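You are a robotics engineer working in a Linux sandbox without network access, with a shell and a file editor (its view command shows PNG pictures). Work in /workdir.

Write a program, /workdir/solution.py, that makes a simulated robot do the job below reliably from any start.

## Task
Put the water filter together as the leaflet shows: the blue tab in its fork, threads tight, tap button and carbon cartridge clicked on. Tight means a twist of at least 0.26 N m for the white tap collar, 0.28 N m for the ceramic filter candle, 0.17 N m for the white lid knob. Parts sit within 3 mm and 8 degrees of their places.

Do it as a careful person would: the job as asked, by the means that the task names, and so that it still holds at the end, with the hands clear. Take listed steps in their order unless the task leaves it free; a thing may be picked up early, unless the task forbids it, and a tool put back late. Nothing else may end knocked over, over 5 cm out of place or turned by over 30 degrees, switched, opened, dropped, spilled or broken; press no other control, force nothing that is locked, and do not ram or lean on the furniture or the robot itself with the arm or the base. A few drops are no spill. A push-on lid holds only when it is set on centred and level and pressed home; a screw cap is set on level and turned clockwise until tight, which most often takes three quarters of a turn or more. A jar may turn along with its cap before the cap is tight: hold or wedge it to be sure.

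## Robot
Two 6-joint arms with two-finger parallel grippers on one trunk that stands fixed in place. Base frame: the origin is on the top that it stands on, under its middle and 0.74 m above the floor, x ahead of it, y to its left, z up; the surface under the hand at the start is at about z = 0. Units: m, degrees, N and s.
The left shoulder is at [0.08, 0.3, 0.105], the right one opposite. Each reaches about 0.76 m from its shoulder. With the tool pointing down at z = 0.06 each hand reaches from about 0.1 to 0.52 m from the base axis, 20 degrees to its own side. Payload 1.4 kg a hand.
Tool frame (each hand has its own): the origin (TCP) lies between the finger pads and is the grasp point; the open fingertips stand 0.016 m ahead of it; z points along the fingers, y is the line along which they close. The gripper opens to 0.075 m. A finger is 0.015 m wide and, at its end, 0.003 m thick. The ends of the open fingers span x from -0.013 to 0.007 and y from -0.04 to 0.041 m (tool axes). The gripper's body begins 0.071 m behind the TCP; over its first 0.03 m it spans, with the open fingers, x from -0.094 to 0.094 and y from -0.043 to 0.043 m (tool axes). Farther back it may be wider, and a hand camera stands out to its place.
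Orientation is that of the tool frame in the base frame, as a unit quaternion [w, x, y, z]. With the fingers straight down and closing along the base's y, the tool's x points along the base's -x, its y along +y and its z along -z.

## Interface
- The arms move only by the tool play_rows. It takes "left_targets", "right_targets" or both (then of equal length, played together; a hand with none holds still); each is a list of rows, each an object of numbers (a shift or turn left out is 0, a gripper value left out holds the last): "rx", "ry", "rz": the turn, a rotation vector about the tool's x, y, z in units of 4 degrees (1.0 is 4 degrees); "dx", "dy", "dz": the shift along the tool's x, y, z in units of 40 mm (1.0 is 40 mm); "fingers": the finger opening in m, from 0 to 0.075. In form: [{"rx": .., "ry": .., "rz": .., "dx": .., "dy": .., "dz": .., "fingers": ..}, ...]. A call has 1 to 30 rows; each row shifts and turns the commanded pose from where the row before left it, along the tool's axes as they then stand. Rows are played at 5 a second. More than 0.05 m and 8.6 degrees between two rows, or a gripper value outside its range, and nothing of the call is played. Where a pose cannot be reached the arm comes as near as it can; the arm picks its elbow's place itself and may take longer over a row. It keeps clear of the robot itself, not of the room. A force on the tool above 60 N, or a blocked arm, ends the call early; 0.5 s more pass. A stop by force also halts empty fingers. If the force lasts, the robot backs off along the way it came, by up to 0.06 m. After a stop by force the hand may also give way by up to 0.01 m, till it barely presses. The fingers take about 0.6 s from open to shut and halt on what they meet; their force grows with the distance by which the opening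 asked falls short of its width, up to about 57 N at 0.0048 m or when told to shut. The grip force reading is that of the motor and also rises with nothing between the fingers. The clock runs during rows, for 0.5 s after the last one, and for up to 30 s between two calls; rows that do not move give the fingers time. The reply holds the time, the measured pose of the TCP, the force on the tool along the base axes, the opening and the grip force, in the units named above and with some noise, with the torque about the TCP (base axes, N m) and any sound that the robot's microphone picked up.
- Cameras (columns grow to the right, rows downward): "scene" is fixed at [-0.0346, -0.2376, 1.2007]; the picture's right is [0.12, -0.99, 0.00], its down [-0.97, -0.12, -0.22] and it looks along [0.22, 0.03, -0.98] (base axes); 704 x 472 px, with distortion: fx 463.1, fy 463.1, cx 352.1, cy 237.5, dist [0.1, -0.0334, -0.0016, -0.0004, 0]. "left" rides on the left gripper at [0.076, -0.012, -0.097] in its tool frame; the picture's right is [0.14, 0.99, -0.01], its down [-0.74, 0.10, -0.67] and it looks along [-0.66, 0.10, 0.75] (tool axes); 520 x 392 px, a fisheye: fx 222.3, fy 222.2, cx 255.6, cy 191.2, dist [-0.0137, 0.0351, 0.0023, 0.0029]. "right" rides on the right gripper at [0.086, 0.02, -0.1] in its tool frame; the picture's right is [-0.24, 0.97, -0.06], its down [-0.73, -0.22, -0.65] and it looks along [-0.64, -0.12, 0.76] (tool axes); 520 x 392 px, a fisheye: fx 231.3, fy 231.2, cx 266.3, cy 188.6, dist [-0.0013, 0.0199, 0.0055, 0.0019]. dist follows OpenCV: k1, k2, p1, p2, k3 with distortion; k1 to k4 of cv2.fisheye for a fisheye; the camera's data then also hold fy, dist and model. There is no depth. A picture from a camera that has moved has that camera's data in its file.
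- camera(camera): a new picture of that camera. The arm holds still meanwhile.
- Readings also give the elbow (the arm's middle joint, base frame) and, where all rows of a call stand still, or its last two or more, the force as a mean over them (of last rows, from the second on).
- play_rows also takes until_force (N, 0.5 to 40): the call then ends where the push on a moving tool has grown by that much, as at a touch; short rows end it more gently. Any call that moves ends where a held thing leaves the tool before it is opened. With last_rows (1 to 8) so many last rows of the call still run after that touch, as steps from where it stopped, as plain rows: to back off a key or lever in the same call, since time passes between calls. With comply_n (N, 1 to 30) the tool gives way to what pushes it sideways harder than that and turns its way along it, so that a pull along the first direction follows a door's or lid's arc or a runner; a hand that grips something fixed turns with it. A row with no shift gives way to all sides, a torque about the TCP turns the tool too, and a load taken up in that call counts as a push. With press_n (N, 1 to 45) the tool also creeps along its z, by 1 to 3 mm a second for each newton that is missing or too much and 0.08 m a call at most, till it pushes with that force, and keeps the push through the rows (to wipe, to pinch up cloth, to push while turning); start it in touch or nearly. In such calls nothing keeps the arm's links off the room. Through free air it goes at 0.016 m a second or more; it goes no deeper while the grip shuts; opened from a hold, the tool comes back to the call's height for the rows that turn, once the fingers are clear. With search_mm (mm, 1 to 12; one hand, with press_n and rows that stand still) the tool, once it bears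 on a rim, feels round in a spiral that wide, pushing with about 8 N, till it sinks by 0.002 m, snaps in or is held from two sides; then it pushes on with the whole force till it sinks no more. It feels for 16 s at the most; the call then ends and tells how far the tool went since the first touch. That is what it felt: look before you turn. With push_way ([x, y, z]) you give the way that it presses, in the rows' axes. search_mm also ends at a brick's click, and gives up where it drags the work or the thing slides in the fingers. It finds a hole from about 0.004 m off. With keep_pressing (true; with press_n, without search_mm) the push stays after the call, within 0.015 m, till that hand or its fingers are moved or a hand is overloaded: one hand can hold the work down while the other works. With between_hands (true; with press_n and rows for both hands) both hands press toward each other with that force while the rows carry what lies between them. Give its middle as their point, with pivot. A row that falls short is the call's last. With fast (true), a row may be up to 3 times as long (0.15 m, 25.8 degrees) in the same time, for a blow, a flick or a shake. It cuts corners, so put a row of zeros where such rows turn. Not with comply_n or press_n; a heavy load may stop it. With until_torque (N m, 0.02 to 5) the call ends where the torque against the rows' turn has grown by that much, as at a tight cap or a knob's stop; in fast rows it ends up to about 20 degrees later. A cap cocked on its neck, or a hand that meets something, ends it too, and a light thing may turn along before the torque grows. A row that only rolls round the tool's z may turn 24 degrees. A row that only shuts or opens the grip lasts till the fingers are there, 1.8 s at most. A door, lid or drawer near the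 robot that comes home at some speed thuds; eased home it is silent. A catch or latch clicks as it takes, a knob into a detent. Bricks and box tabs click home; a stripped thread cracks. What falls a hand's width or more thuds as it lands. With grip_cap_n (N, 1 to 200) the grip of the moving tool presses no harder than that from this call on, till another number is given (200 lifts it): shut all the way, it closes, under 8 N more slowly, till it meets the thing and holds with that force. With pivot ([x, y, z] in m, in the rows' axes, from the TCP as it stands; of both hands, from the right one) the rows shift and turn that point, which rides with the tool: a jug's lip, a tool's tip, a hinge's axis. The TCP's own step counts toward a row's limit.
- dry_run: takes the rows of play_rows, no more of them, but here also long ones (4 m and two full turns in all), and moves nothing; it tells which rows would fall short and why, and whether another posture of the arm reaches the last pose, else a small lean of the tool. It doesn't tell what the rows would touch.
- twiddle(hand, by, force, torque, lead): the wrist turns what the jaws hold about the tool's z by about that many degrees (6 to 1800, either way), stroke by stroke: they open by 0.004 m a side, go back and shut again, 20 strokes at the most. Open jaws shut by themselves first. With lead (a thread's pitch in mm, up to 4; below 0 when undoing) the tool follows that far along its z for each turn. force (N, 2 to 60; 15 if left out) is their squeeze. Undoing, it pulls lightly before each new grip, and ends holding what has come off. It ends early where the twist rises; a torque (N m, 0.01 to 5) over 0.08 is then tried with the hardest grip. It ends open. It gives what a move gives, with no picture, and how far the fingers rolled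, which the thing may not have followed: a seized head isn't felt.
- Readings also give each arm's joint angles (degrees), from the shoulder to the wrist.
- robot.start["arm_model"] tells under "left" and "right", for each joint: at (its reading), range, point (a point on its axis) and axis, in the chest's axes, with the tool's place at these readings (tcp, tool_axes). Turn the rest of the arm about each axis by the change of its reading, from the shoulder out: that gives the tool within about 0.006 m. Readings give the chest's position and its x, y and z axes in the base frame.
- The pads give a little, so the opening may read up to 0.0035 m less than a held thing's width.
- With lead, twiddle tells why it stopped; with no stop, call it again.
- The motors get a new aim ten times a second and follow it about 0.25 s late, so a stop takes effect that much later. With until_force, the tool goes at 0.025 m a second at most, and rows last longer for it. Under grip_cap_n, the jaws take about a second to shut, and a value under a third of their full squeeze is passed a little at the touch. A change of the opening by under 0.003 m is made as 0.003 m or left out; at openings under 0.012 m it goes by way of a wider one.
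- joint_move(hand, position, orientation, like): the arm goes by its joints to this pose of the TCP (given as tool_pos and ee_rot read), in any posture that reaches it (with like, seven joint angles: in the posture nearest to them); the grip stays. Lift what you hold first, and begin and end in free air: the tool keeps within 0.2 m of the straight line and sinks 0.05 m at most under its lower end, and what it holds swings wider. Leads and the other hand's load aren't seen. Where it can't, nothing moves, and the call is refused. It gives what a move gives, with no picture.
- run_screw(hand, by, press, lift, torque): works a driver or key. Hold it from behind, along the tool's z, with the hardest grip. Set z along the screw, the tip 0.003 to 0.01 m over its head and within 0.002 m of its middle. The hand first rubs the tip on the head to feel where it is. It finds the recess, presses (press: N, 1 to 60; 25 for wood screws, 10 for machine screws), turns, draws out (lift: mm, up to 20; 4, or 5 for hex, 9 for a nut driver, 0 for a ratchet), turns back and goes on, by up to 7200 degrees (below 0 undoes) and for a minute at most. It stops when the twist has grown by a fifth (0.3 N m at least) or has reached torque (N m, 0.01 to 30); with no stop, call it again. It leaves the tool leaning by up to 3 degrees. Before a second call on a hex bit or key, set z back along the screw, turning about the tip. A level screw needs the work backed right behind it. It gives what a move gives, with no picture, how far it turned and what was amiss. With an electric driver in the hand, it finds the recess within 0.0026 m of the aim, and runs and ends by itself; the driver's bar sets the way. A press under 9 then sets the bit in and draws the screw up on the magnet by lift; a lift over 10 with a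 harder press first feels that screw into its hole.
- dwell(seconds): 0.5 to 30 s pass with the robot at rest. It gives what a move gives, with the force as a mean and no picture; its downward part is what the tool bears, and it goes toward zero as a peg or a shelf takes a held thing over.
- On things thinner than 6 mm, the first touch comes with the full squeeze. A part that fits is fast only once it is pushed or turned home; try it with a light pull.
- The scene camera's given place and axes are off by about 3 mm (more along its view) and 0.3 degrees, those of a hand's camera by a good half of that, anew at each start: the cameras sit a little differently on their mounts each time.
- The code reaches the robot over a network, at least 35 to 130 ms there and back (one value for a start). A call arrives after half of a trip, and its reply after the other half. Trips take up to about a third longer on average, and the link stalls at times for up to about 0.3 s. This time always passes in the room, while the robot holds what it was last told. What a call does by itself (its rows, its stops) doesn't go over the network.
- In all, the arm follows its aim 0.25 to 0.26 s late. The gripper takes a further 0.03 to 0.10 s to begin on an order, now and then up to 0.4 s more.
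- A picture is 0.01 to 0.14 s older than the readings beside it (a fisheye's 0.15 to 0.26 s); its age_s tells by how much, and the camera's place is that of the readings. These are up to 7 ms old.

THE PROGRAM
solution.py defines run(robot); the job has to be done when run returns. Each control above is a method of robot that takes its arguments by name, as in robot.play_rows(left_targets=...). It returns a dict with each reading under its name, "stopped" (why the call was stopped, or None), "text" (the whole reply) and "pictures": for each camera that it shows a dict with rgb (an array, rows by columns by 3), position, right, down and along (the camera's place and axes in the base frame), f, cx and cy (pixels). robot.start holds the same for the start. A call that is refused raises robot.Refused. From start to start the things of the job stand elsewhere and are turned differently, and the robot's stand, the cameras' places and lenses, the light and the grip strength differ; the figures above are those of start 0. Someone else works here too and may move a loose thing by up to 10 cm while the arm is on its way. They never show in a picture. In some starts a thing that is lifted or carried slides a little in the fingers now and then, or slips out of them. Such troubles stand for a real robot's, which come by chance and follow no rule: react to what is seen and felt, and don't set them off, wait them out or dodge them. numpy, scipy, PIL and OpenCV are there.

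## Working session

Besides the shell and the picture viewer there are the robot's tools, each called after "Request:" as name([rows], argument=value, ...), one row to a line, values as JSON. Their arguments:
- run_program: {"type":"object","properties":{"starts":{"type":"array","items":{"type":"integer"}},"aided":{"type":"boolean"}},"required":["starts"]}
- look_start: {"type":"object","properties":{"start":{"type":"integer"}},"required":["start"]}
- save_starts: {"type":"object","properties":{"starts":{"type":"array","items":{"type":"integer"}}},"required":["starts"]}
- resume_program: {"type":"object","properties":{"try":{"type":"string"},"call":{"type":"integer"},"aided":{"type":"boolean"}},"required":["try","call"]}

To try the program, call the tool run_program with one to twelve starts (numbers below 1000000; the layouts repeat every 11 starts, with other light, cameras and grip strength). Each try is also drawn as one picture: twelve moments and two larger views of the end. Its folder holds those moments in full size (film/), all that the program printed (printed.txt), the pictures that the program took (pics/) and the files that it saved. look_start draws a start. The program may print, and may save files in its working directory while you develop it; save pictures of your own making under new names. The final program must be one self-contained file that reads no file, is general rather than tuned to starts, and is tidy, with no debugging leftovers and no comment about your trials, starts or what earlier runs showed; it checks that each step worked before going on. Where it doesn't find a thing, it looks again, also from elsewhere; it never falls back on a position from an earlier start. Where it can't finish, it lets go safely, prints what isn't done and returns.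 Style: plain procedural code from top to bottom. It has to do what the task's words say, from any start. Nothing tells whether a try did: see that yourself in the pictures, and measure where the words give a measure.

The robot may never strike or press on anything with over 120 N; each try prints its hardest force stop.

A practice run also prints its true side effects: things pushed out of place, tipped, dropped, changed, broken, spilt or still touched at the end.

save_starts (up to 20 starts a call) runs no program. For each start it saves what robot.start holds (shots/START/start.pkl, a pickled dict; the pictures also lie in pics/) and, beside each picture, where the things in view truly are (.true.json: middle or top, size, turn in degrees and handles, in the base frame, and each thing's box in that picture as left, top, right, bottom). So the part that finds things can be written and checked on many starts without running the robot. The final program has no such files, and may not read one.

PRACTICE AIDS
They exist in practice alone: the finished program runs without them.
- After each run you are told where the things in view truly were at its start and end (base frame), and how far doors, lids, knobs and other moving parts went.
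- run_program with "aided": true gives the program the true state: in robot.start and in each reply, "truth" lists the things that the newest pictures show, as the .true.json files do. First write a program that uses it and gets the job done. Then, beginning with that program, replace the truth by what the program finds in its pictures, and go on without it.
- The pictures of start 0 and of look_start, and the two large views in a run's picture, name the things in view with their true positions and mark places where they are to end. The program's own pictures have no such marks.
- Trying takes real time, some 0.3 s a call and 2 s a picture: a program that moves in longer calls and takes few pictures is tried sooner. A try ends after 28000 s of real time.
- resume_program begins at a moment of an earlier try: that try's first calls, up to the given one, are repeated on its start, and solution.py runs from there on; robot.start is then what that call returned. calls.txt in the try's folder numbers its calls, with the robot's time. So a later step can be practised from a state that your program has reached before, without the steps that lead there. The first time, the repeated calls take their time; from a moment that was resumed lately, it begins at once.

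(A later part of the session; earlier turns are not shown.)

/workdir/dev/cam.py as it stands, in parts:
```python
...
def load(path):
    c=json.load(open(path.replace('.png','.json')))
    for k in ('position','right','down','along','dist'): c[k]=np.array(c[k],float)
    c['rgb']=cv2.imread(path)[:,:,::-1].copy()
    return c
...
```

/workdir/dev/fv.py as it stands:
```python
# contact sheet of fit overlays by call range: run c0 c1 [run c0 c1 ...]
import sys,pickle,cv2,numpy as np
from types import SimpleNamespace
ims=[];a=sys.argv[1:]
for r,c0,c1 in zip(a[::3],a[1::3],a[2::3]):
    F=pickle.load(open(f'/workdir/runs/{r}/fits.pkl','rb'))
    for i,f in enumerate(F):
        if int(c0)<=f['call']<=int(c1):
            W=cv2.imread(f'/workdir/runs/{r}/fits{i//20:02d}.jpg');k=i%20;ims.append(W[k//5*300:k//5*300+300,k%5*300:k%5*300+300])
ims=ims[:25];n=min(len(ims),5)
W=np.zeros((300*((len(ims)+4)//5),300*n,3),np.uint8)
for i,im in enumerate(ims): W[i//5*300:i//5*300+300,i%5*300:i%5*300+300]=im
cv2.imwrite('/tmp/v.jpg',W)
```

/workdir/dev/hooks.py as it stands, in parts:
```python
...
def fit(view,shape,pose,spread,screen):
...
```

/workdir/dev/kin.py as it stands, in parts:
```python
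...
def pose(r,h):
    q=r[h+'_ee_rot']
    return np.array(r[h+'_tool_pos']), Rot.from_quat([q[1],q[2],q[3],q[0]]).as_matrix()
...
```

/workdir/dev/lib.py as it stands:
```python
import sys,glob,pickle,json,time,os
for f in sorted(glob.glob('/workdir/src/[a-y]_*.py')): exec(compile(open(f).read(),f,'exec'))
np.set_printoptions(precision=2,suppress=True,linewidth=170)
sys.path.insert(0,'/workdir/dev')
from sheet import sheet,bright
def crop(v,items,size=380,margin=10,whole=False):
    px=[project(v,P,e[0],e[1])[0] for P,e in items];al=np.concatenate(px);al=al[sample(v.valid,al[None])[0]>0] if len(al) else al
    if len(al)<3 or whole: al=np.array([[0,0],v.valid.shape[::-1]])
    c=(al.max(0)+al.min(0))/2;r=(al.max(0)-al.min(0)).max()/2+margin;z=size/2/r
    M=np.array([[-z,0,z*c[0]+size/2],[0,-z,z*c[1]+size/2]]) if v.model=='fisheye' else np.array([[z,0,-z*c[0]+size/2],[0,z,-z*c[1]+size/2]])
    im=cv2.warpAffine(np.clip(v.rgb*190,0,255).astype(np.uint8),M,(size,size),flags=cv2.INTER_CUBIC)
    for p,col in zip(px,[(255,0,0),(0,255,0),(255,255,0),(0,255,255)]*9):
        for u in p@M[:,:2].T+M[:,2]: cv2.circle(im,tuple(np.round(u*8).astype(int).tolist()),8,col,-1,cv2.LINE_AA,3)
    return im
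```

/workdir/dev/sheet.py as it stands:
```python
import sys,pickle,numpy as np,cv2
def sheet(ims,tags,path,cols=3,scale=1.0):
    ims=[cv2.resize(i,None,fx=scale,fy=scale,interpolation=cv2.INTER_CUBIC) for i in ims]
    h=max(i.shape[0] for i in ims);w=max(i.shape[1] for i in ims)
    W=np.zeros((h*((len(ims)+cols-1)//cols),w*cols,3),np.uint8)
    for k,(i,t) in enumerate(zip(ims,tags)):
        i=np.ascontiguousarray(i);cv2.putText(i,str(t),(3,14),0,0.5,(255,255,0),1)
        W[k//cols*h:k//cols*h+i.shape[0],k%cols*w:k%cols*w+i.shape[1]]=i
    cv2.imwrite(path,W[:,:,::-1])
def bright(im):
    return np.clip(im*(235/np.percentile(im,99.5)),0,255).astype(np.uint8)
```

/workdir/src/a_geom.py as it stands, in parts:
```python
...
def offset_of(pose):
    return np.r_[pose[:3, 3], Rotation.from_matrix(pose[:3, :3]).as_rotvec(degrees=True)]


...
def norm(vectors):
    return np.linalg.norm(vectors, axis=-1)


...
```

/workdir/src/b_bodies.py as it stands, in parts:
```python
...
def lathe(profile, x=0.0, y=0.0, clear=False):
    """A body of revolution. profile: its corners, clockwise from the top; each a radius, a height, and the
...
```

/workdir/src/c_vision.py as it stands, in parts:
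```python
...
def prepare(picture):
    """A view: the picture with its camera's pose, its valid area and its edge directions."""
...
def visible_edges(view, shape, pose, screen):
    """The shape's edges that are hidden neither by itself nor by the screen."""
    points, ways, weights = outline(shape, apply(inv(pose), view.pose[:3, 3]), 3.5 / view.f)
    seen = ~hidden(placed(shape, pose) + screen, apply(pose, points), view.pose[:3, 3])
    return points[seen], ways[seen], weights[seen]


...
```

```bash
cd /workdir && python3 dev/fv.py 071_start22 328 354; grep -h -A9 "IN by" runs/07*/log.txt runs/069*/log.txt | grep -B1 -A8 "(0 27.5)" | grep -E "IN by|bear|lower" | sed -e 's/  */ /g' | cut -c1-130 | head -70; sed -n 10,45p src/d_shapes.py
```

```text
[352|656] lower left [358.6 247.6 115. ] 5 -> 6.0 F[ 0.6 -0.2 6.6] T[0.02, 0.03, 0.0] o6.6 z121.0
[353|658] bear 20 0 moved [-2. 0.6 -3.7] [ 0. 0.8 -0.1] F[ 0.7 0.2 18.2] T[0.0, -0.05, -0.04] o6.6 z117.3 [-0. 1. 1. 4. 0. 0.]
[354|660] bear 28 0 moved [-2.3 0.6 -5.4] [0.1 0.2 0. ] F[ 1.5 -0.1 24.1] T[-0.06, -0.03, -0.01] o6.6 z111.9 [-0. 1. 1. 5. 0. 0.]
[355|662] bear 35 0 moved [-3. 0.1 -2.4] [ 0.1 0.8 -0.2] F[ 0.4 0.4 34.2] T[-0.07, 0.01, -0.03] o6.6 z109.6 [-0. 2. 2. 6. 0. 0.]
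[356|663] bear 42 0 moved [-4. 0.9 -3.9] [0.2 0.8 0.1] F[ 0. 0.2 41.3] T[-0.01, 0.0, 0.01] o6.3 z105.7 [-0. 2. 2. 7. 0. 0.]
[341|628] lower left [388.5 67.2 110.8] 5 -> 5.6 F[ 1. -0.7 6.5] T[0.07, 0.06, 0.0] o4.7 z116.4
[342|630] bear 20 0 moved [-0.5 0.6 -5.1] [ 0.1 0.2 -0. ] F[ 0.8 -0.2 18.5] T[0.04, 0.13, 0.0] o4.7 z111.3 [ 0. 1. 1. 3. 0. -0.]
[343|632] bear 28 0 moved [-2. 0.6 -4.6] [ 0.5 0.7 -0.1] F[ 0.3 0.1 25.1] T[-0.02, 0.14, -0.01] o4.7 z106.7 [ 0. 2. 1. 5. 0. -0.]
[344|633] bear 35 0 moved [-0.1 1.5 -3.8] [-0.1 0.1 0.1] F[-0.4 0.1 33.2] T[0.01, 0.19, -0.03] o4.7 z102.9 [ 0. 2. 2. 5. 0. -0.]
[345|635] bear 42 0 moved [-4.3 2.1 -5.1] [ 0.7 0.7 -0.1] F[-0.8 0.9 40.4] T[0.06, 0.2, -0.01] o4.6 z97.8 [ 0. 3. 2. 6. 1. -0.]
[431|769] lower left [434.3 -32.9 117.8] 5 -> 3.9 F[ 1.8 -1.5 5.9] T[0.03, -0.01, 0.01] o6.2 z121.7
[432|771] bear 20 0 moved [-5.1 4.6 -9.2] [ 1.4 1.6 -0.1] F[-1.6 1.4 18.8] T[-0.06, -0.1, -0.03] o6.2 z112.6 [ 0. 2. 1. 6. -0. -0.
[455|822] lower left [385.5 31.5 106.1] 5 -> 4.2 F[-0.2 0.4 6.5] T[-0.02, 0.0, 0.0] o5.2 z110.3
[456|823] bear 20 0 moved [-1.9 0.8 -6. ] [0.5 1.2 0.1] F[-0.4 0.3 18. ] T[-0.03, 0.0, 0.0] o5.2 z104.3 [ 0. 1. 1. 3. -0. 0.]
[346|656] lower right [ 420. -185.6 123.5] 5 -> -5.2 F[2. 0.5 1.1] T[-0.02, 0.01, -0.02] o5.0 z118.4
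[347|658] bear 20 0 moved [-15. -5.1 -19.8] [-0.8 3.3 -0. ] F[-1.9 -0.7 16. ] T[0.0, -0.19, -0.02] o5.0 z98.6 [ 0. 1. 1. 3. -0. 0.
[348|660] bear 28 0 moved [-0.7 -0.2 -3.9] [-0.3 0.3 -0. ] F[-3.2 -0.8 24.1] T[-0.08, -0.21, 0.01] o5.0 z94.7 [ 0. 2. 1. 3. -0. 0.
[349|661] bear 35 0 moved [-1.6 -0.2 -2.8] [-0.2 0.3 -0. ] F[-3.9 -1.2 33.3] T[-0.03, -0.35, -0.03] o5.0 z91.9 [ 0. 2. 2. 3. -0. 0
[350|663] bear 42 0 moved [-0. -0.5 -0.8] [-0.2 0.2 -0. ] F[-4. -1.1 41.5] T[-0.04, -0.43, 0.0] o5.0 z91.1 [ 0. 2. 2. 4. -0. 0.]
[351|665] bear 47.5 0 moved [-0.3 0.3 -1. ] [ 0. -0.1 -0. ] F[-6.7 -2.2 46.3] T[0.14, -0.45, -0.03] o5.0 z90.1 [ 0. 3. 2. 4. -0. 0
[525|1121] lower right [ 421.5 -184.7 123.8] 5 -> -5.0 F[2.2 0.9 1.2] T[-0.02, 0.03, -0.02] o6.3 z118.8
[526|1122] bear 20 0 moved [-14.5 -6.1 -20.2] [-1.2 3.3 -0.2] F[-1.8 -0.4 15.7] T[0.04, -0.11, 0.01] o6.3 z98.6 [ 0. 1. 1. 3. 0. -
[527|1124] bear 28 0 moved [-1.2 -0.3 -4.5] [-0.3 0.6 -0. ] F[-3.1 -0.7 24.1] T[0.09, -0.16, 0.03] o6.3 z94.0 [ 0. 2. 1. 3. -0. 0.
[528|1126] bear 35 0 moved [-0.9 -0. -2. ] [ 0. -0. 0.] F[-3.9 -1.2 32. ] T[0.1, -0.21, 0.04] o6.3 z92.0 [ 0. 2. 2. 3. -0. 0.]
[529|1128] bear 42 0 moved [-0.1 -0.3 -1.3] [ 0.1 -0.1 0.1] F[-4. -1.2 42.3] T[0.2, -0.36, 0.0] o6.0 z90.8 [ 0. 2. 2. 4. -0. 0.]
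[530|1129] bear 47.5 0 moved [-0.2 0.6 -0.9] [-0.1 0.2 -0. ] F[-6.7 -2.3 46.4] T[0.15, -0.41, 0.03] o6.3 z89.8 [ 0. 3. 2. 4. -0. 0
[332|592] lower left [370. 139.3 114.1] 5 -> 6.0 F[ 1. -1. 6.5] T[0.01, -0.03, 0.01] o6.6 z120.1
[333|594] bear 20 0 moved [-6.3 3.6 -6.8] [0.8 1.5 0.1] F[ 0.8 -0.4 16.4] T[-0.02, -0.05, -0.01] o6.6 z113.3 [0. 1. 1. 3. 0. 0.]
[398|715] lower left [376.6 242.3 104.7] 5 -> 5.0 F[-0. -0. 7.5] T[0.02, 0.0, 0.0] o4.8 z109.7
[399|717] bear 20 0 moved [-5.3 0.3 -3.7] [ 0.1 1.6 -0.1] F[-0.1 -0.2 18.7] T[-0.04, -0.01, 0.01] o4.8 z105.9 [0. 1. 1. 3. 0. 0.]
[400|718] bear 28 0 moved [-2.7 0.3 -5.1] [ 0.1 0.5 -0.1] F[-0.1 -0.4 23. ] T[-0.03, -0.01, -0.01] o4.8 z100.8 [ 0. 1. 1. 4. 0. -0
[401|720] bear 35 0 moved [-2.9 1.4 -4.7] [-0.1 0.8 0.2] F[-0.5 -0.2 32. ] T[0.0, -0.01, 0.02] o4.8 z96.2 [ 0. 2. 2. 5. 0. -0.]
[352|626] lower left [364.1 -0.6 119.4] 5 -> 5.8 F[-0.6 0.5 6.6] T[0.01, 0.05, -0.01] o6.2 z125.2
[353|627] bear 20 0 moved [-6.6 5.2 -9.3] [ 2. 1.7 -0.1] F[-0.3 0.2 17.4] T[0.0, 0.09, -0.03] o6.0 z115.9 [ 0. 1. 1. 3. -0. -0.]
[361|660] lower left [392.4 -79.5 115.9] 5 -> 3.8 F[0.1 0. 5.8] T[0.01, -0.01, 0.01] o6.8 z119.7
[362|662] bear 20 0 moved [-3.2 3.7 -6.6] [ 1.3 1.2 -0. ] F[-1.1 1.1 20.2] T[-0.03, -0.15, 0.01] o6.8 z113.2 [ 0. 2. 1. 7. -0. 0.]
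[363|663] bear 28 0 moved [-1.9 1.2 -7.1] [0.5 0.4 0.2] F[ 1.1 -1. 25. ] T[-0.04, -0.11, -0.04] o6.8 z106.1 [ 0. 2. 2. 8. -0. 0.]
[364|665] bear 35 0 moved [-1.2 0.7 -2.8] [ 0. -0. -0.1] F[-0.5 0.2 34.5] T[-0.1, -0.21, -0.02] o6.8 z103.4 [ 0. 3. 2. 10. -1. 0.]
[365|666] bear 42 0 moved [-3.7 2.9 -5.3] [ 0.6 0.8 -0. ] F[-0.7 0.7 43.4] T[-0.11, -0.2, 0.02] o6.5 z98.1 [ 0. 3. 2. 12. -1. 0.]
    "base": [lathe([(0, 44.5, 0), (28.1, 44.5, 0.5), (28.1, 51.1, 1), (32.4, 51.1, 0.5), (32.4, 44.5, 1), (84.5, 44.5, 0),
                    (88.5, 0, 1), (0, 0, 0)]),
             lathe([(82, 119.6, 0), (83.8, 119.6, 0), (83.8, 44.5, 0), (82, 44.5, 0)], clear=True),
             box((-9, 9), (-111, -83), (44, 62), 0), box((83.4, 103), (-16.4, 16.4), (102.3, 117.1)),
             box((89.6, 103), (11.8, 16.4), (117.1, 127)), box((89.6, 103), (-16.4, -11.8), (117.1, 127))] + TAP,
    "spindle": [lathe([(0, 60.2, 0), (3.6, 60.2, 1), (4.8, 58.6, 0.5), (4.8, 38, 0.5), (9.3, 38, 1), (9.3, 35.5, 0.5),
                       (4.8, 35.5, 0), (4.8, 1, 1), (0, 0, 0)])],
    "seal": [lathe([(10.8, 4.6, 1), (14.9, 4.6, 1), (14.9, 0, 1), (10.8, 0, 1)])],
    "collar": [lathe([(5.2, 20.3, 1), (15.8, 20.3, 1), (15.8, 0, 1), (10.8, 0, 0), (10.8, 16, 0), (5.2, 16, 0)])],
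    "button": [lathe([(0, 18, 0), (7, 17, 0), (13.4, 14.6, 1), (13.4, 0, 1), (5, 0, 1), (5, 9, 0), (0, 9, 0)])],
    "mineral": [lathe([(0, 39.3, 0), (11, 39.3, 0), (12.4, 38, 1), (12.4, 30.6, 0.5), (27.3, 30.6, 1), (27.3, 26.2, 1),
                       (27.3, 4.9, 1), (27.3, 0, 1), (0, 0, 0)])],
    "carbon": [lathe([(0, 29.3, 0), (26.1, 29.3, 1), (26.8, 5.3, 1), (27.2, 0, 1), (0, 0, 0)])],
    "deck": [lathe([(0, 44.1, 0), (8.5, 44.1, 1), (8.5, 19.8, 1), (77.8, 19.8, 0), (79.9, 17.7, 0.7), (79.9, 12.6, 0.3),
                    (87, 12.4, 0.3), (87, 7.2, 1), (80, 7.2, 0), (80, 0, 0), (0, 0, 0)]),
             box((86, 110.8), (-10.3, 10.3), (8.2, 11.8))] + [post(x, y, 5, 38.1, 19.8) for x, y in STUDS],
    "washer": [lathe([(5.9, 4.5, 1), (16.8, 4.5, 1), (16.8, 0, 1), (5.9, 0, 1)])],
    "candle": [lathe([(0, 92.8, 0), (12.7, 92.8, 0), (14.2, 91.3, 1), (14.2, 78.2, 1), (18.8, 71.6, 0), (18.8, 15.7, 1),
                      (18.9, 0, 1), (5.3, 0, 1), (5.3, 14, 0), (0, 14, 0)])],
    "sleeve": [lathe([(20.2, 69, 1), (22.9, 69, 1), (22.9, 62.3, 1), (22.9, 6, 1), (22.9, 0, 1), (20.2, 0, 0)])],
    "tank": [lathe([(81.7, 116, 0), (83.8, 116, 0), (83.8, 0, 0), (81.7, 0, 0)], clear=True)],
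    "lid": [lathe([(0, 46.8, 0), (2, 46.8, 1), (3, 45.8, 0), (3, 35.3, 1), (11.4, 35.3, 1), (11.4, 20.5, 1),
                   (87, 12.2, 1), (87, 7, 1), (80, 7, 0), (80, 0, 0), (0, 0, 0)])],
    "knob": [lathe([(0, 28.7, 0), (12.8, 28.7, 0.3), (17, 25.4, 1), (17, 17.5, 0.5), (14.3, 15.3, 0.5), (11.5, 15.3, 0),
                    (11.5, 0, 1), (3.3, 0, 1), (3.3, 12, 0), (0, 12, 0)])],
}
# The angles by which a loose part may lean when at rest; the first is the usual one.
LEANS = {"spindle": (0, 82.6), "candle": (90, 0), "sleeve": (0, 90), "knob": (0, 73, 90, 180),
         "collar": (0, 90, 180), "button": (0, 90, 180), "mineral": (0, 90), "carbon": (0, 90), "seal": (0, 90), "washer": (0, 90)}
FINGER_RIDGE = np.array([(-45.5, 1.7, -31.2), (-4.9, -0.5, 13.2), (6.5, 0.0, 15.4), (7.0, 2.2, 14.8),
                         (7.0, 7.15, -12.4), (7.0, 21.2, -46.0)])


def resting(kind, place, turn, angle):
    """The pose of a part that rests on the place, turned and leaning by these angles."""
    body = SHAPES[kind][0]
```

View /tmp/v.jpg

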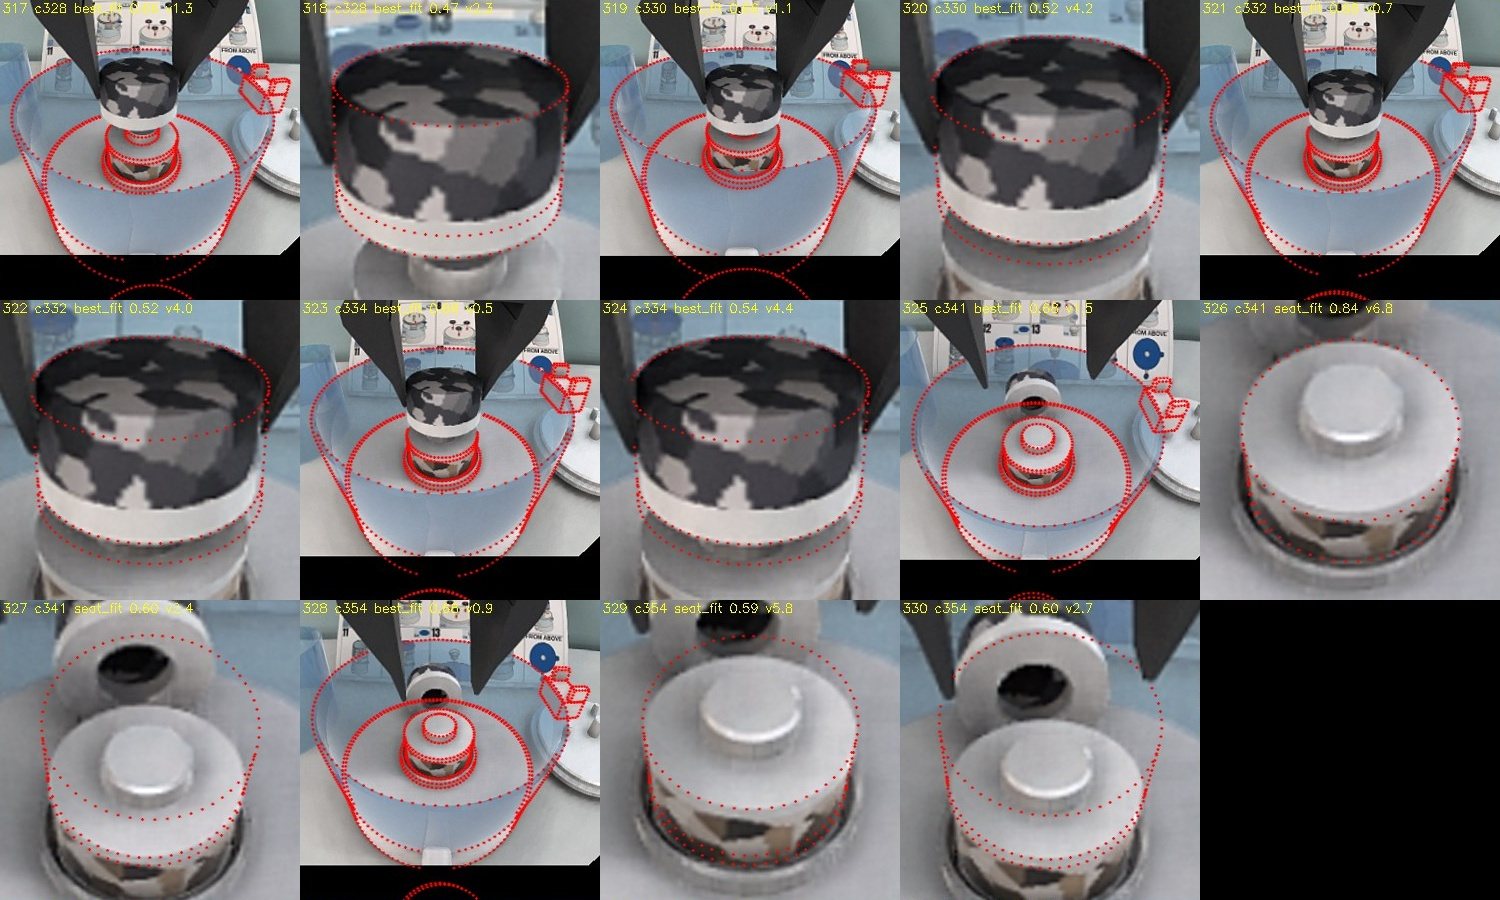

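```bash
cd /workdir && cat src/c_vision.py | sed -n 1,175p; ls runs/071_start22/pics | sort -n | head -12; ls runs/071_start22/pics/*.png | wc -l
```

```text
# ---------------------------------------------------------------- pictures and edge fitting

def to_pixels(view, points):
    """Pixels of points that are given in the camera's axes."""
    k = view.dist
    x, y, z = points[..., 0], points[..., 1], points[..., 2]
    if view.model == "fisheye":
        r = np.hypot(x, y) + 1e-12
        a = np.minimum(np.arctan2(r, z), 1.5)
        gain = a * (1 + a ** 2 * (k[0] + a ** 2 * (k[1] + a ** 2 * (k[2] + a ** 2 * k[3])))) / r
        u, v = x * gain, y * gain
    else:
        x, y = x / np.maximum(z, 1), y / np.maximum(z, 1)
        r2 = np.minimum(x * x + y * y, 2.0)
        gain = 1 + r2 * (k[0] + r2 * (k[1] + r2 * k[4]))
        u = x * gain + 2 * k[2] * x * y + k[3] * (r2 + 2 * x * x)
        v = y * gain + k[2] * (r2 + 2 * y * y) + 2 * k[3] * x * y
    return np.stack([view.f * u + view.cx, view.fy * v + view.cy], -1)


def sample(image, pixels):
    flat = pixels.reshape(-1, pixels.shape[-2], 2).astype(np.float32, copy=False)
    return cv2.remap(image, flat, None, cv2.INTER_LINEAR).reshape(pixels.shape[:-1] + image.shape[2:])


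def camera_pose(picture):
    pose = shift(*np.array(picture["position"]) * 1000)
    axes = np.array([picture["right"], picture["down"], picture["along"]]).T
    pose[:3, :3] = Rotation.from_matrix(axes).as_matrix()
    return pose


def gradients(image):
    """The edges' power at each pixel, and that power as a vector at twice their angle."""
    smooth = cv2.GaussianBlur(image, (0, 0), 1.0)
    gx, gy = (cv2.Sobel(smooth, -1, *order, scale=0.125) for order in ((1, 0), (0, 1)))
    xx, yy, xy = (cv2.transform(a * b, np.ones((1, image.shape[2]))) for a, b in ((gx, gx), (gy, gy), (gx, gy)))
    return xx + yy, np.stack([xx - yy, 2 * xy], -1)


def edge_field(image, valid, noise):
    power, doubled = gradients(image)
    return (doubled * (valid / (power + (3 * noise) ** 2))[..., None]).astype(np.float32)


def prepare(picture):
    """A view: the picture with its camera's pose, its valid area and its edge directions."""
    view = SimpleNamespace(**{key: picture[key] for key in ("f", "fy", "cx", "cy", "dist", "model")})
    view.pose, view.arm = camera_pose(picture), None
    rgb = picture["rgb"].astype(np.float32)
    view.valid = np.ones(rgb.shape[:2], np.uint8)
    if view.model == "fisheye":
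        v, u = np.indices(view.valid.shape)
        radius = np.hypot(u - view.cx, v - view.cy)
        lit = cv2.blur(rgb.max(2), (3, 3)) > 25
        view.valid = (radius < np.percentile(radius[lit], 99.9) - 5).astype(np.uint8)
    view.valid[:3] = view.valid[-3:] = view.valid[:, :3] = view.valid[:, -3:] = 0
    view.rgb = rgb / np.percentile(rgb[view.valid > 0], 85, axis=0).astype(np.float32)
    grey = view.rgb.mean(2, keepdims=True)
    view.image = np.concatenate([grey, view.rgb - grey], 2)
    view.noise = max(float(np.sqrt(np.percentile(gradients(view.image)[0][view.valid > 0], 35))), 0.002)
    view.field = edge_field(view.image, view.valid, view.noise)
    return view


def visible_edges(view, shape, pose, screen):
    """The shape's edges that are hidden neither by itself nor by the screen."""
    points, ways, weights = outline(shape, apply(inv(pose), view.pose[:3, 3]), 3.5 / view.f)
    seen = ~hidden(placed(shape, pose) + screen, apply(pose, points), view.pose[:3, 3])
    return points[seen], ways[seen], weights[seen]


def project(view, pose, points, ways):
    """Pixels of these edge points and the edges' normals there."""
    frame = inv(view.pose) @ pose
    pixels = to_pixels(view, apply(frame, points))
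    along = to_pixels(view, apply(frame, points + ways * 0.1)) - pixels
    along /= norm(along)[:, None] + 1e-12
    return pixels, np.stack([-along[:, 1], along[:, 0]], 1)


def edge_scores(field, pixels, normals, weights):
    """How well edges at these pixels (last axis but one) agree with the picture: 0 by chance, 1 at best."""
    doubled = np.stack([normals[:, 0] ** 2 - normals[:, 1] ** 2, 2 * normals[:, 0] * normals[:, 1]], 1)
    found = sample(field, pixels).reshape(pixels.shape[:-2] + (-1,))
    return found @ (doubled * weights[:, None]).ravel() / (weights.sum() + 1e-9)


def agreement(view, edges, pose):
    """How well those of the edges that lie in the picture agree with it."""
    if not len(edges[0]):
        return 0.0
    pixels, normals = project(view, pose, *edges[:2])
    return float(edge_scores(view.field, pixels[None], normals, edges[2] * sample(view.valid, pixels[None])[0])[0])


def edge_offsets(view, pixels, normals, reach):
    """For each point, how far along its normal the picture's edge lies, and how clear that edge is."""
    across = np.arange(-reach - 1.5, reach + 1.51, 0.25)
    along = np.stack([normals[:, 1], -normals[:, 0]], 1)
    strip = sum(sample(view.image, (pixels + along * t)[:, None] + normals[:, None] * across[:, None])
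                for t in (-1.5, -0.5, 0.5, 1.5)) / 4
    slope = norm(ndimage.gaussian_filter1d(strip, 2.4, axis=1, order=1, mode="nearest")) * 4
    clear = slope ** 2 / (slope ** 2 + (4 * view.noise) ** 2)
    peak = (slope >= np.roll(slope, 1, 1)) & (slope > np.roll(slope, -1, 1)) & (np.abs(across) <= reach)
    merit = peak * np.sqrt(slope) * clear * np.exp(-0.5 * (across / (0.6 * reach)) ** 2)
    rows, best = np.arange(len(pixels)), np.clip(merit.argmax(1), 1, len(across) - 2)
    low, mid, high = slope[rows, best - 1], slope[rows, best], slope[rows, best + 1]
    offsets = across[best] + 0.125 * np.clip((high - low) / (2 * mid - low - high + 1e-12), -1, 1)
    return offsets, clear[rows, best] * peak[rows, best] * (sample(view.valid, pixels[None])[0] > 0)


def pixel_slopes(view, pose, spread, values, points):
    frame = inv(view.pose) @ pose
    return slopes_of(lambda v: to_pixels(view, apply(frame @ nudge(spread @ v), points)), values)


def refine(view, edges, pose, spread, values, reaches):
    """Draws the edges onto the picture's edges, starting from these values."""
    points, ways, weights = edges
    for reach in reaches:
        pixels, normals = project(view, pose @ nudge(spread @ values), points, ways)
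        offsets, clear = edge_offsets(view, pixels, normals, reach)
        slopes = np.einsum("ni,nik->nk", normals, pixel_slopes(view, pose, spread, values, points))
        step = np.zeros(len(values))
        for width in (1.0, 0.5, 0.3, 0.3):
            trust = clear * weights / (1 + ((offsets - slopes @ step) / (width * reach)) ** 2) ** 2
            trust *= 3 / (1 + trust.sum() / 60)
            information = slopes.T @ (slopes * trust[:, None]) + np.eye(len(values))
            step = np.linalg.solve(information, slopes.T @ (trust * offsets) - values)
        values = values + step
    found = pose @ nudge(spread @ values)
    return SimpleNamespace(pose=found, values=values, doubt=inv(information), score=agreement(view, edges, found))


def match(view, edges, pose, spread):
    """The best fit of the edges near pose. spread turns values of 0 +- 1 into offsets in the pose's axes."""
    points, ways, weights = edges
    count = spread.shape[1]
    pixels, normals = project(view, pose, points, ways)
    some = np.flatnonzero(sample(view.valid, pixels[None])[0] > 0) if len(points) else []
    if len(some) < 12:
        return SimpleNamespace(pose=pose, values=np.zeros(count), doubt=np.eye(count), score=0.0)
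    some = some[::len(some) // 200 + 1]
    rng = np.random.default_rng(0)
    slopes = pixel_slopes(view, pose, spread, np.zeros(count), points[some]).reshape(-1, count)
    metric = np.linalg.cholesky(slopes.T @ slopes / len(some) + 1e-6 * np.eye(count))
    guesses = rng.normal(size=(int(np.clip(25 * (metric ** 2).sum(), 300, 8000)), count)) * 1.3
    for blur, keep in ((2.5, 60), (2.0, 40), (1.2, 25), (0.5, 5)):
        moved = pixels[some] + (guesses @ slopes.T).reshape(len(guesses), -1, 2)
        field = cv2.GaussianBlur(view.field, (0, 0), blur)
        merit = edge_scores(field, moved, normals[some], weights[some]) - 0.003 * (guesses ** 2).sum(1)
        guesses, best = guesses[np.argsort(-merit)], []
        while len(guesses) and len(best) < keep:
            best.append(guesses[0])
            guesses = guesses[norm((guesses - guesses[0]) @ metric) > max(blur, 1.5)]
        scatter = np.linalg.cholesky(inv(2 * np.eye(count) + metric @ metric.T * (1.2 / blur) ** 2))
        guesses = np.concatenate([best, np.repeat(best, 40, 0) + rng.normal(size=(len(best) * 40, count)) @ scatter.T])
    fits = [refine(view, edges, pose, spread, values, (4, 3, 2.5, 2, 1.5)) for values in best]
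    return max(fits, key=lambda found: found.score - 0.004 * found.values @ found.values)


def fit(view, shape, pose, spread, screen):
    """Fits the shape to the view; once more with fresh edges if it lay far from pose."""
    spread = np.diag(spread) if np.ndim(spread) == 1 else spread
    found = match(view, visible_edges(view, shape, pose, screen), pose, spread)
    edges = visible_edges(view, shape, found.pose, screen)
    if found.score > 0.1 and len(edges[0]) > 12:
        found = refine(view, edges, pose, spread, found.values, (3, 2, 1.5, 1.5))
    return found
000_left.json
000_left.png
000_right.json
000_right.png
000_scene.json
000_scene.png
006_scene.json
006_scene.png
008_left.json
008_left.png
011_left.json
011_left.png
336
```

```bash
cd /workdir && cat >> dev/lib.py <<'E'
from PIL import Image
_PICS={}
def pic(r,i):
    if r not in _PICS: _PICS[r]=sorted(glob.glob(f'/workdir/runs/{r}/pics/*.png'),key=lambda p:int(p.split('/')[-1].split('_')[0]))
    f=_PICS[r][i+2];d=json.load(open(f[:-3]+'json'));d['rgb']=np.array(Image.open(f))[...,:3];return d
def fit_view(r,f):
    v=prepare(pic(r,f['pic']));assert norm(v.pose[:3,3]-f['cam'][:3,3])<60,(r,f['call']);v.pose=f['cam'];return v
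def fits_of(r): return pickle.load(open(f'/workdir/runs/{r}/fits.pkl','rb'))
def grid(ims,path='/tmp/v.jpg',n=5):
    s=ims[0].shape[0];W=np.zeros((s*((len(ims)+n-1)//n),s*min(n,len(ims)),3),np.uint8)
    for i,im in enumerate(ims): W[i//n*s:i//n*s+s,i%n*s:i%n*s+s]=im
    cv2.imwrite(path,W[:,:,::-1])
RUNS=[p.split('/')[-2] for p in sorted(glob.glob('/workdir/runs/07*/fits.pkl'))]
E
cat > /tmp/u2.py <<'E'
exec(open('/workdir/dev/lib.py').read())
ims=[]
for r in RUNS:
    F=[f for f in fits_of(r) if f['shape'][0]['id'][0]=='carbon']
    a=[f for f in F if f['who']=='check_hold'][:1];b=[f for f in F if f['who']=='locate' and f['call']<a[0]['call']][-1:]
    for f in b+a:
        v=fit_view(r,f);P=f['found'].pose;e=visible_edges(v,f['shape'],P,f['screen']);e=[x[::2] for x in e]
        ims.append(crop(v,[(P,e)],360))
grid(ims,n=4)
E
python3 /tmp/u2.py
```

```text
(no output)
```

View /tmp/v.jpg

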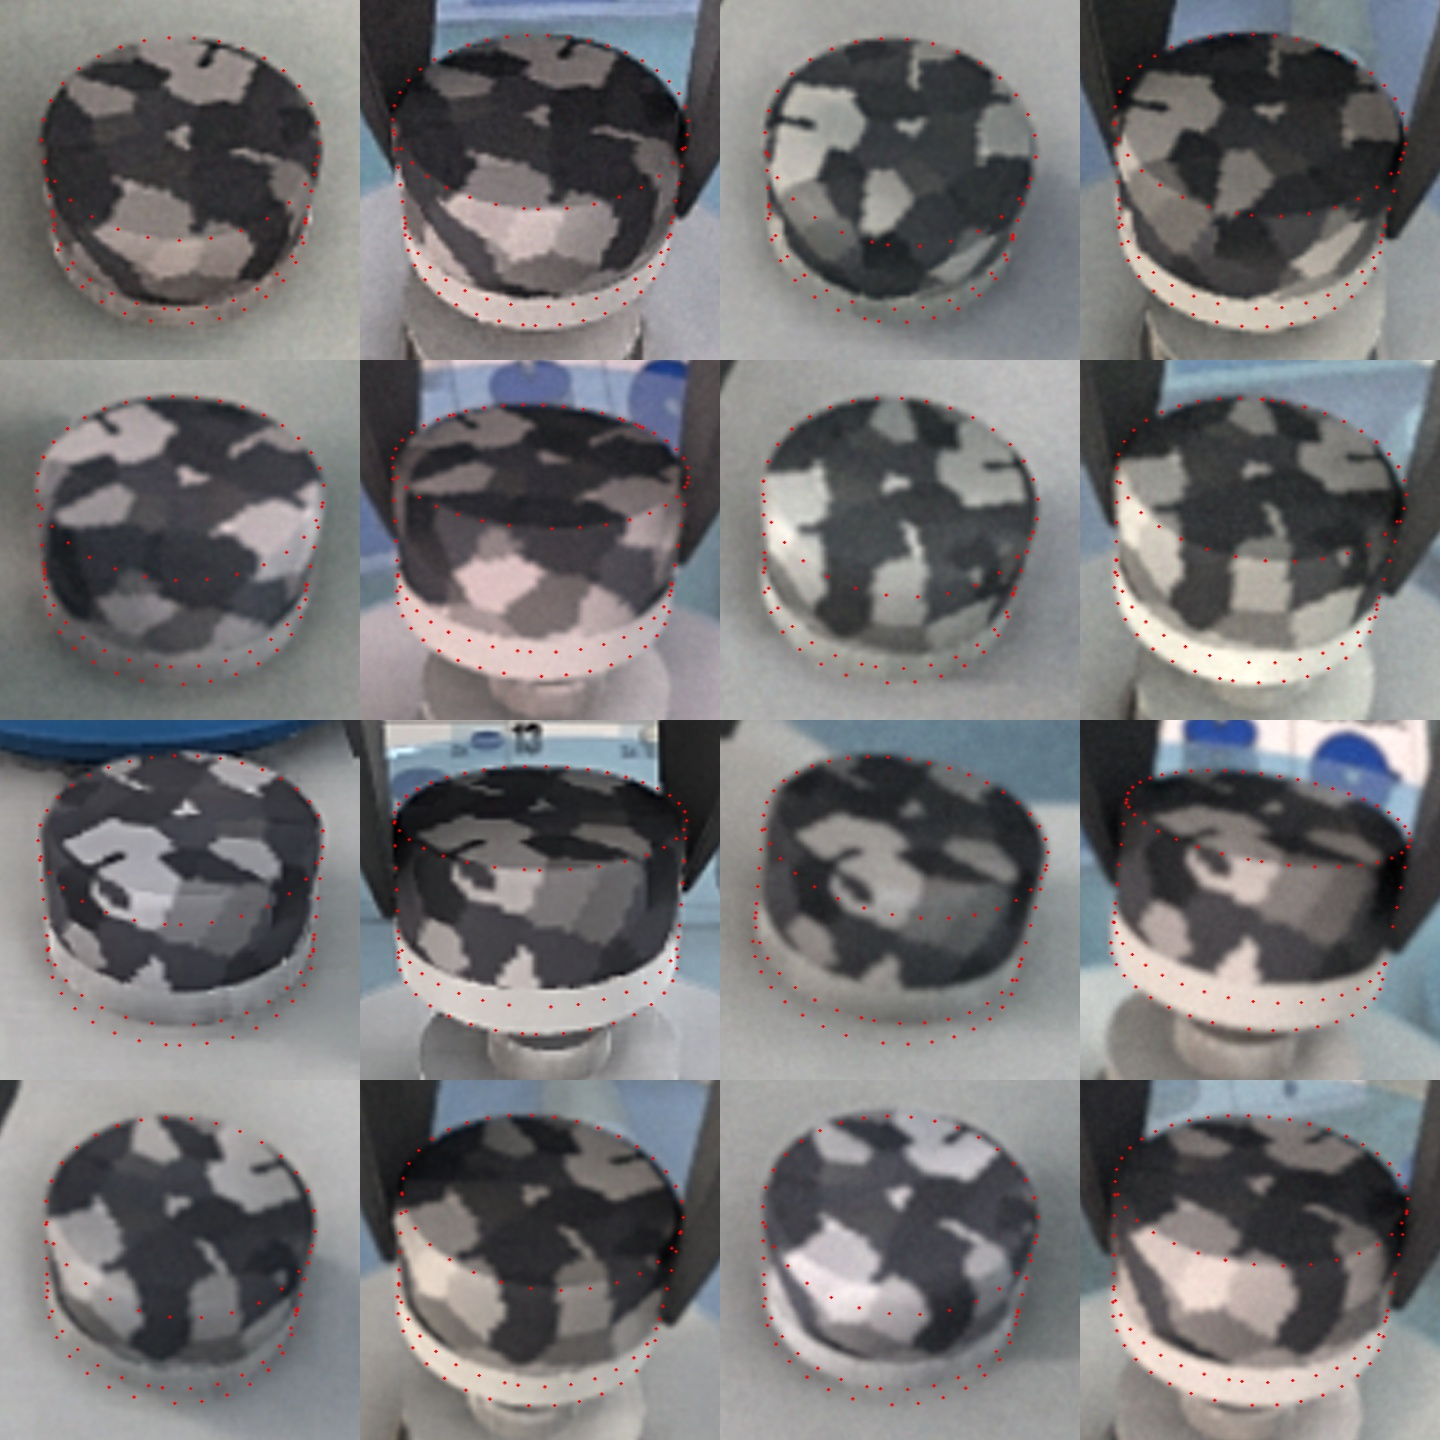

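```bash
cd /workdir && cat > /tmp/u3.py <<'E'
exec(open('/workdir/dev/lib.py').read())
D=[]
for r in RUNS:
    F=[f for f in fits_of(r) if f['shape'][0]['id'][0]=='carbon']
    a=list({f['call']:f for f in F[::-1] if f['who']=='check_hold'}.values())[::-1][:3];b=[f for f in F if f['who']=='locate' and f['call']<a[0]['call']][-1:]
    for f in b+a:
        g=dict(f)
        if f['who']=='check_hold': g['spread']=a[0]['spread']*([1,1,1,1,2.5/0.9,1,1] if r>'071' else 1);g['pose']=f['cam']@inv(a[0]['cam'])@a[0]['pose']
        D.append((fit_view(r,f),g))
for rt,ht,rb,hb,r0 in [(26.1,29.3,26.8,5.3,27.2),(26.1,29.3,26.8,8.4,27.2),(26.1,29.3,26.8,9.2,27.2),(26.1,29.3,26.8,10,27.2),(26.1,29.3,27.2,9.4,27.2),(26.6,29.3,27.,9.2,27.),(26.6,28.4,27.,9.2,27.),(26.6,30.2,27.,9.4,27.),(27.1,29.3,27.1,9.2,27.1)]:
    S=[lathe([(0,ht,0),(rt,ht,1),(rb,hb,1),(r0,0,1),(0,0,0)])];o=[]
    for v,f in D:
        g=fit(v,S,f['pose'],f['spread'],f['screen']);o.append([f['who']=='locate',g.score,norm(g.values),*offset_of(inv(f['pose'])@g.pose)])
    o=np.array(o);h=o[o[:,0]==0];print(rt,ht,rb,hb,r0,'table',o[o[:,0]==1,1:3].mean(0),'held',h[:,1:].mean(0),'min',h[:,1].min(),'sd',h[:,[3,5,7]].std(0))
E
python3 /tmp/u3.py
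```

```text
26.1 29.3 26.8 5.3 27.2 table [0.55 1.82] held [ 0.54  1.84 -0.09 -0.11 -0.27  0.02 -0.97  0.02] min 0.4412696822303041 sd [1.32 0.83 3.24]
26.1 29.3 26.8 8.4 27.2 table [0.62 2.03] held [ 0.63  1.59  0.75 -0.03 -0.2   0.06  1.57  0.01] min 0.5746321849223524 sd [1.82 0.69 0.37]
26.1 29.3 26.8 9.2 27.2 table [0.61 1.74] held [ 0.62  1.6   0.73 -0.04 -0.23  0.06  1.41  0.01] min 0.5729034998962651 sd [1.91 0.78 0.54]
26.1 29.3 26.8 10 27.2 table [0.61 1.71] held [ 0.6   1.58  0.68 -0.02 -0.18 -0.    1.56  0.  ] min 0.5455460510681818 sd [1.81 0.67 0.41]
26.1 29.3 27.2 9.4 27.2 table [0.61 2.01] held [ 0.63  1.59  0.87 -0.   -0.34  0.08  1.39  0.  ] min 0.5728282363098676 sd [1.85 0.69 0.52]
26.6 29.3 27.0 9.2 27.0 table [0.6  2.13] held [ 0.61  1.68  0.27 -0.05 -0.17 -0.13  2.09  0.  ] min 0.5651327557276487 sd [1.79 0.64 0.66]
26.6 28.4 27.0 9.2 27.0 table [0.6  1.58] held [ 0.56  1.39  0.88 -0.03 -0.04 -0.01  0.08  0.  ] min 0.49918134790964824 sd [1.83 0.69 0.85]
26.6 30.2 27.0 9.4 27.0 table [0.61 2.6 ] held [ 0.62  2.04  1.24  0.02 -1.43 -0.07  1.98  0.  ] min 0.5714513687831513 sd [1.9  0.62 0.49]
27.1 29.3 27.1 9.2 27.1 table [0.6  2.58] held [ 0.61  1.87  0.71 -0.05 -0.55 -0.24  2.22  0.01] min 0.5414090395160198 sd [1.91 0.7  0.95]
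```

```bash
cd /workdir && sed -i 's/^for rt,ht,rb,hb,r0 in .*/for rt,ht,rb,hb,r0 in [(26.1,28.8,27,8.7,27.2),(25.6,29.,27,8.7,27.2),(25.6,29.4,27.2,8.7,27.2),(26.1,29.,27.2,8.7,27.6),(25.2,29.4,27.2,8.7,27.2)]:/' /tmp/u3.py && python3 /tmp/u3.py; cat > /tmp/u4.py <<'E'
exec(open('/workdir/dev/lib.py').read())
ims=[];r='071_start22';F=fits_of(r)
for kind in ('seal','spindle','collar','button','mineral','deck','washer','candle','sleeve','tank','lid','knob'):
    f=[f for f in F if f['shape'][0]['id'][0]==kind and f['who']=='check_hold'][-1]
    v=fit_view(r,f);P=f['found'].pose;e=visible_edges(v,f['shape'],P,f['screen']);e=[x[::2] for x in e]
    ims.append(crop(v,[(P,e)],380,6))
grid(ims,n=4)
E
python3 /tmp/u4.py
```

```text
26.1 28.8 27 8.7 27.2 table [0.61 1.81] held [ 0.63  1.55  0.34 -0.05  0.37  0.06  1.55  0.  ] min 0.564954071942967 sd [1.75 0.73 0.6 ]
25.6 29.0 27 8.7 27.2 table [0.61 1.64] held [ 0.65  1.45  0.63 -0.05  0.26  0.08  0.98  0.01] min 0.5727094904706974 sd [1.79 0.71 0.33]
25.6 29.4 27.2 8.7 27.2 table [0.61 1.92] held [ 0.65  1.52  1.17  0.01 -0.38  0.1   0.94  0.  ] min 0.5709108969113373 sd [1.77 0.68 0.3 ]
26.1 29.0 27.2 8.7 27.6 table [0.62 2.14] held [ 0.64  1.65  1.5   0.01 -0.38  0.04  1.18  0.  ] min 0.5720017238167473 sd [1.77 0.71 0.52]
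25.2 29.4 27.2 8.7 27.2 table [0.6  1.66] held [ 0.66  1.46  1.21  0.02 -0.22  0.06  0.38  0.  ] min 0.5740328653954205 sd [1.8  0.71 0.34]
```

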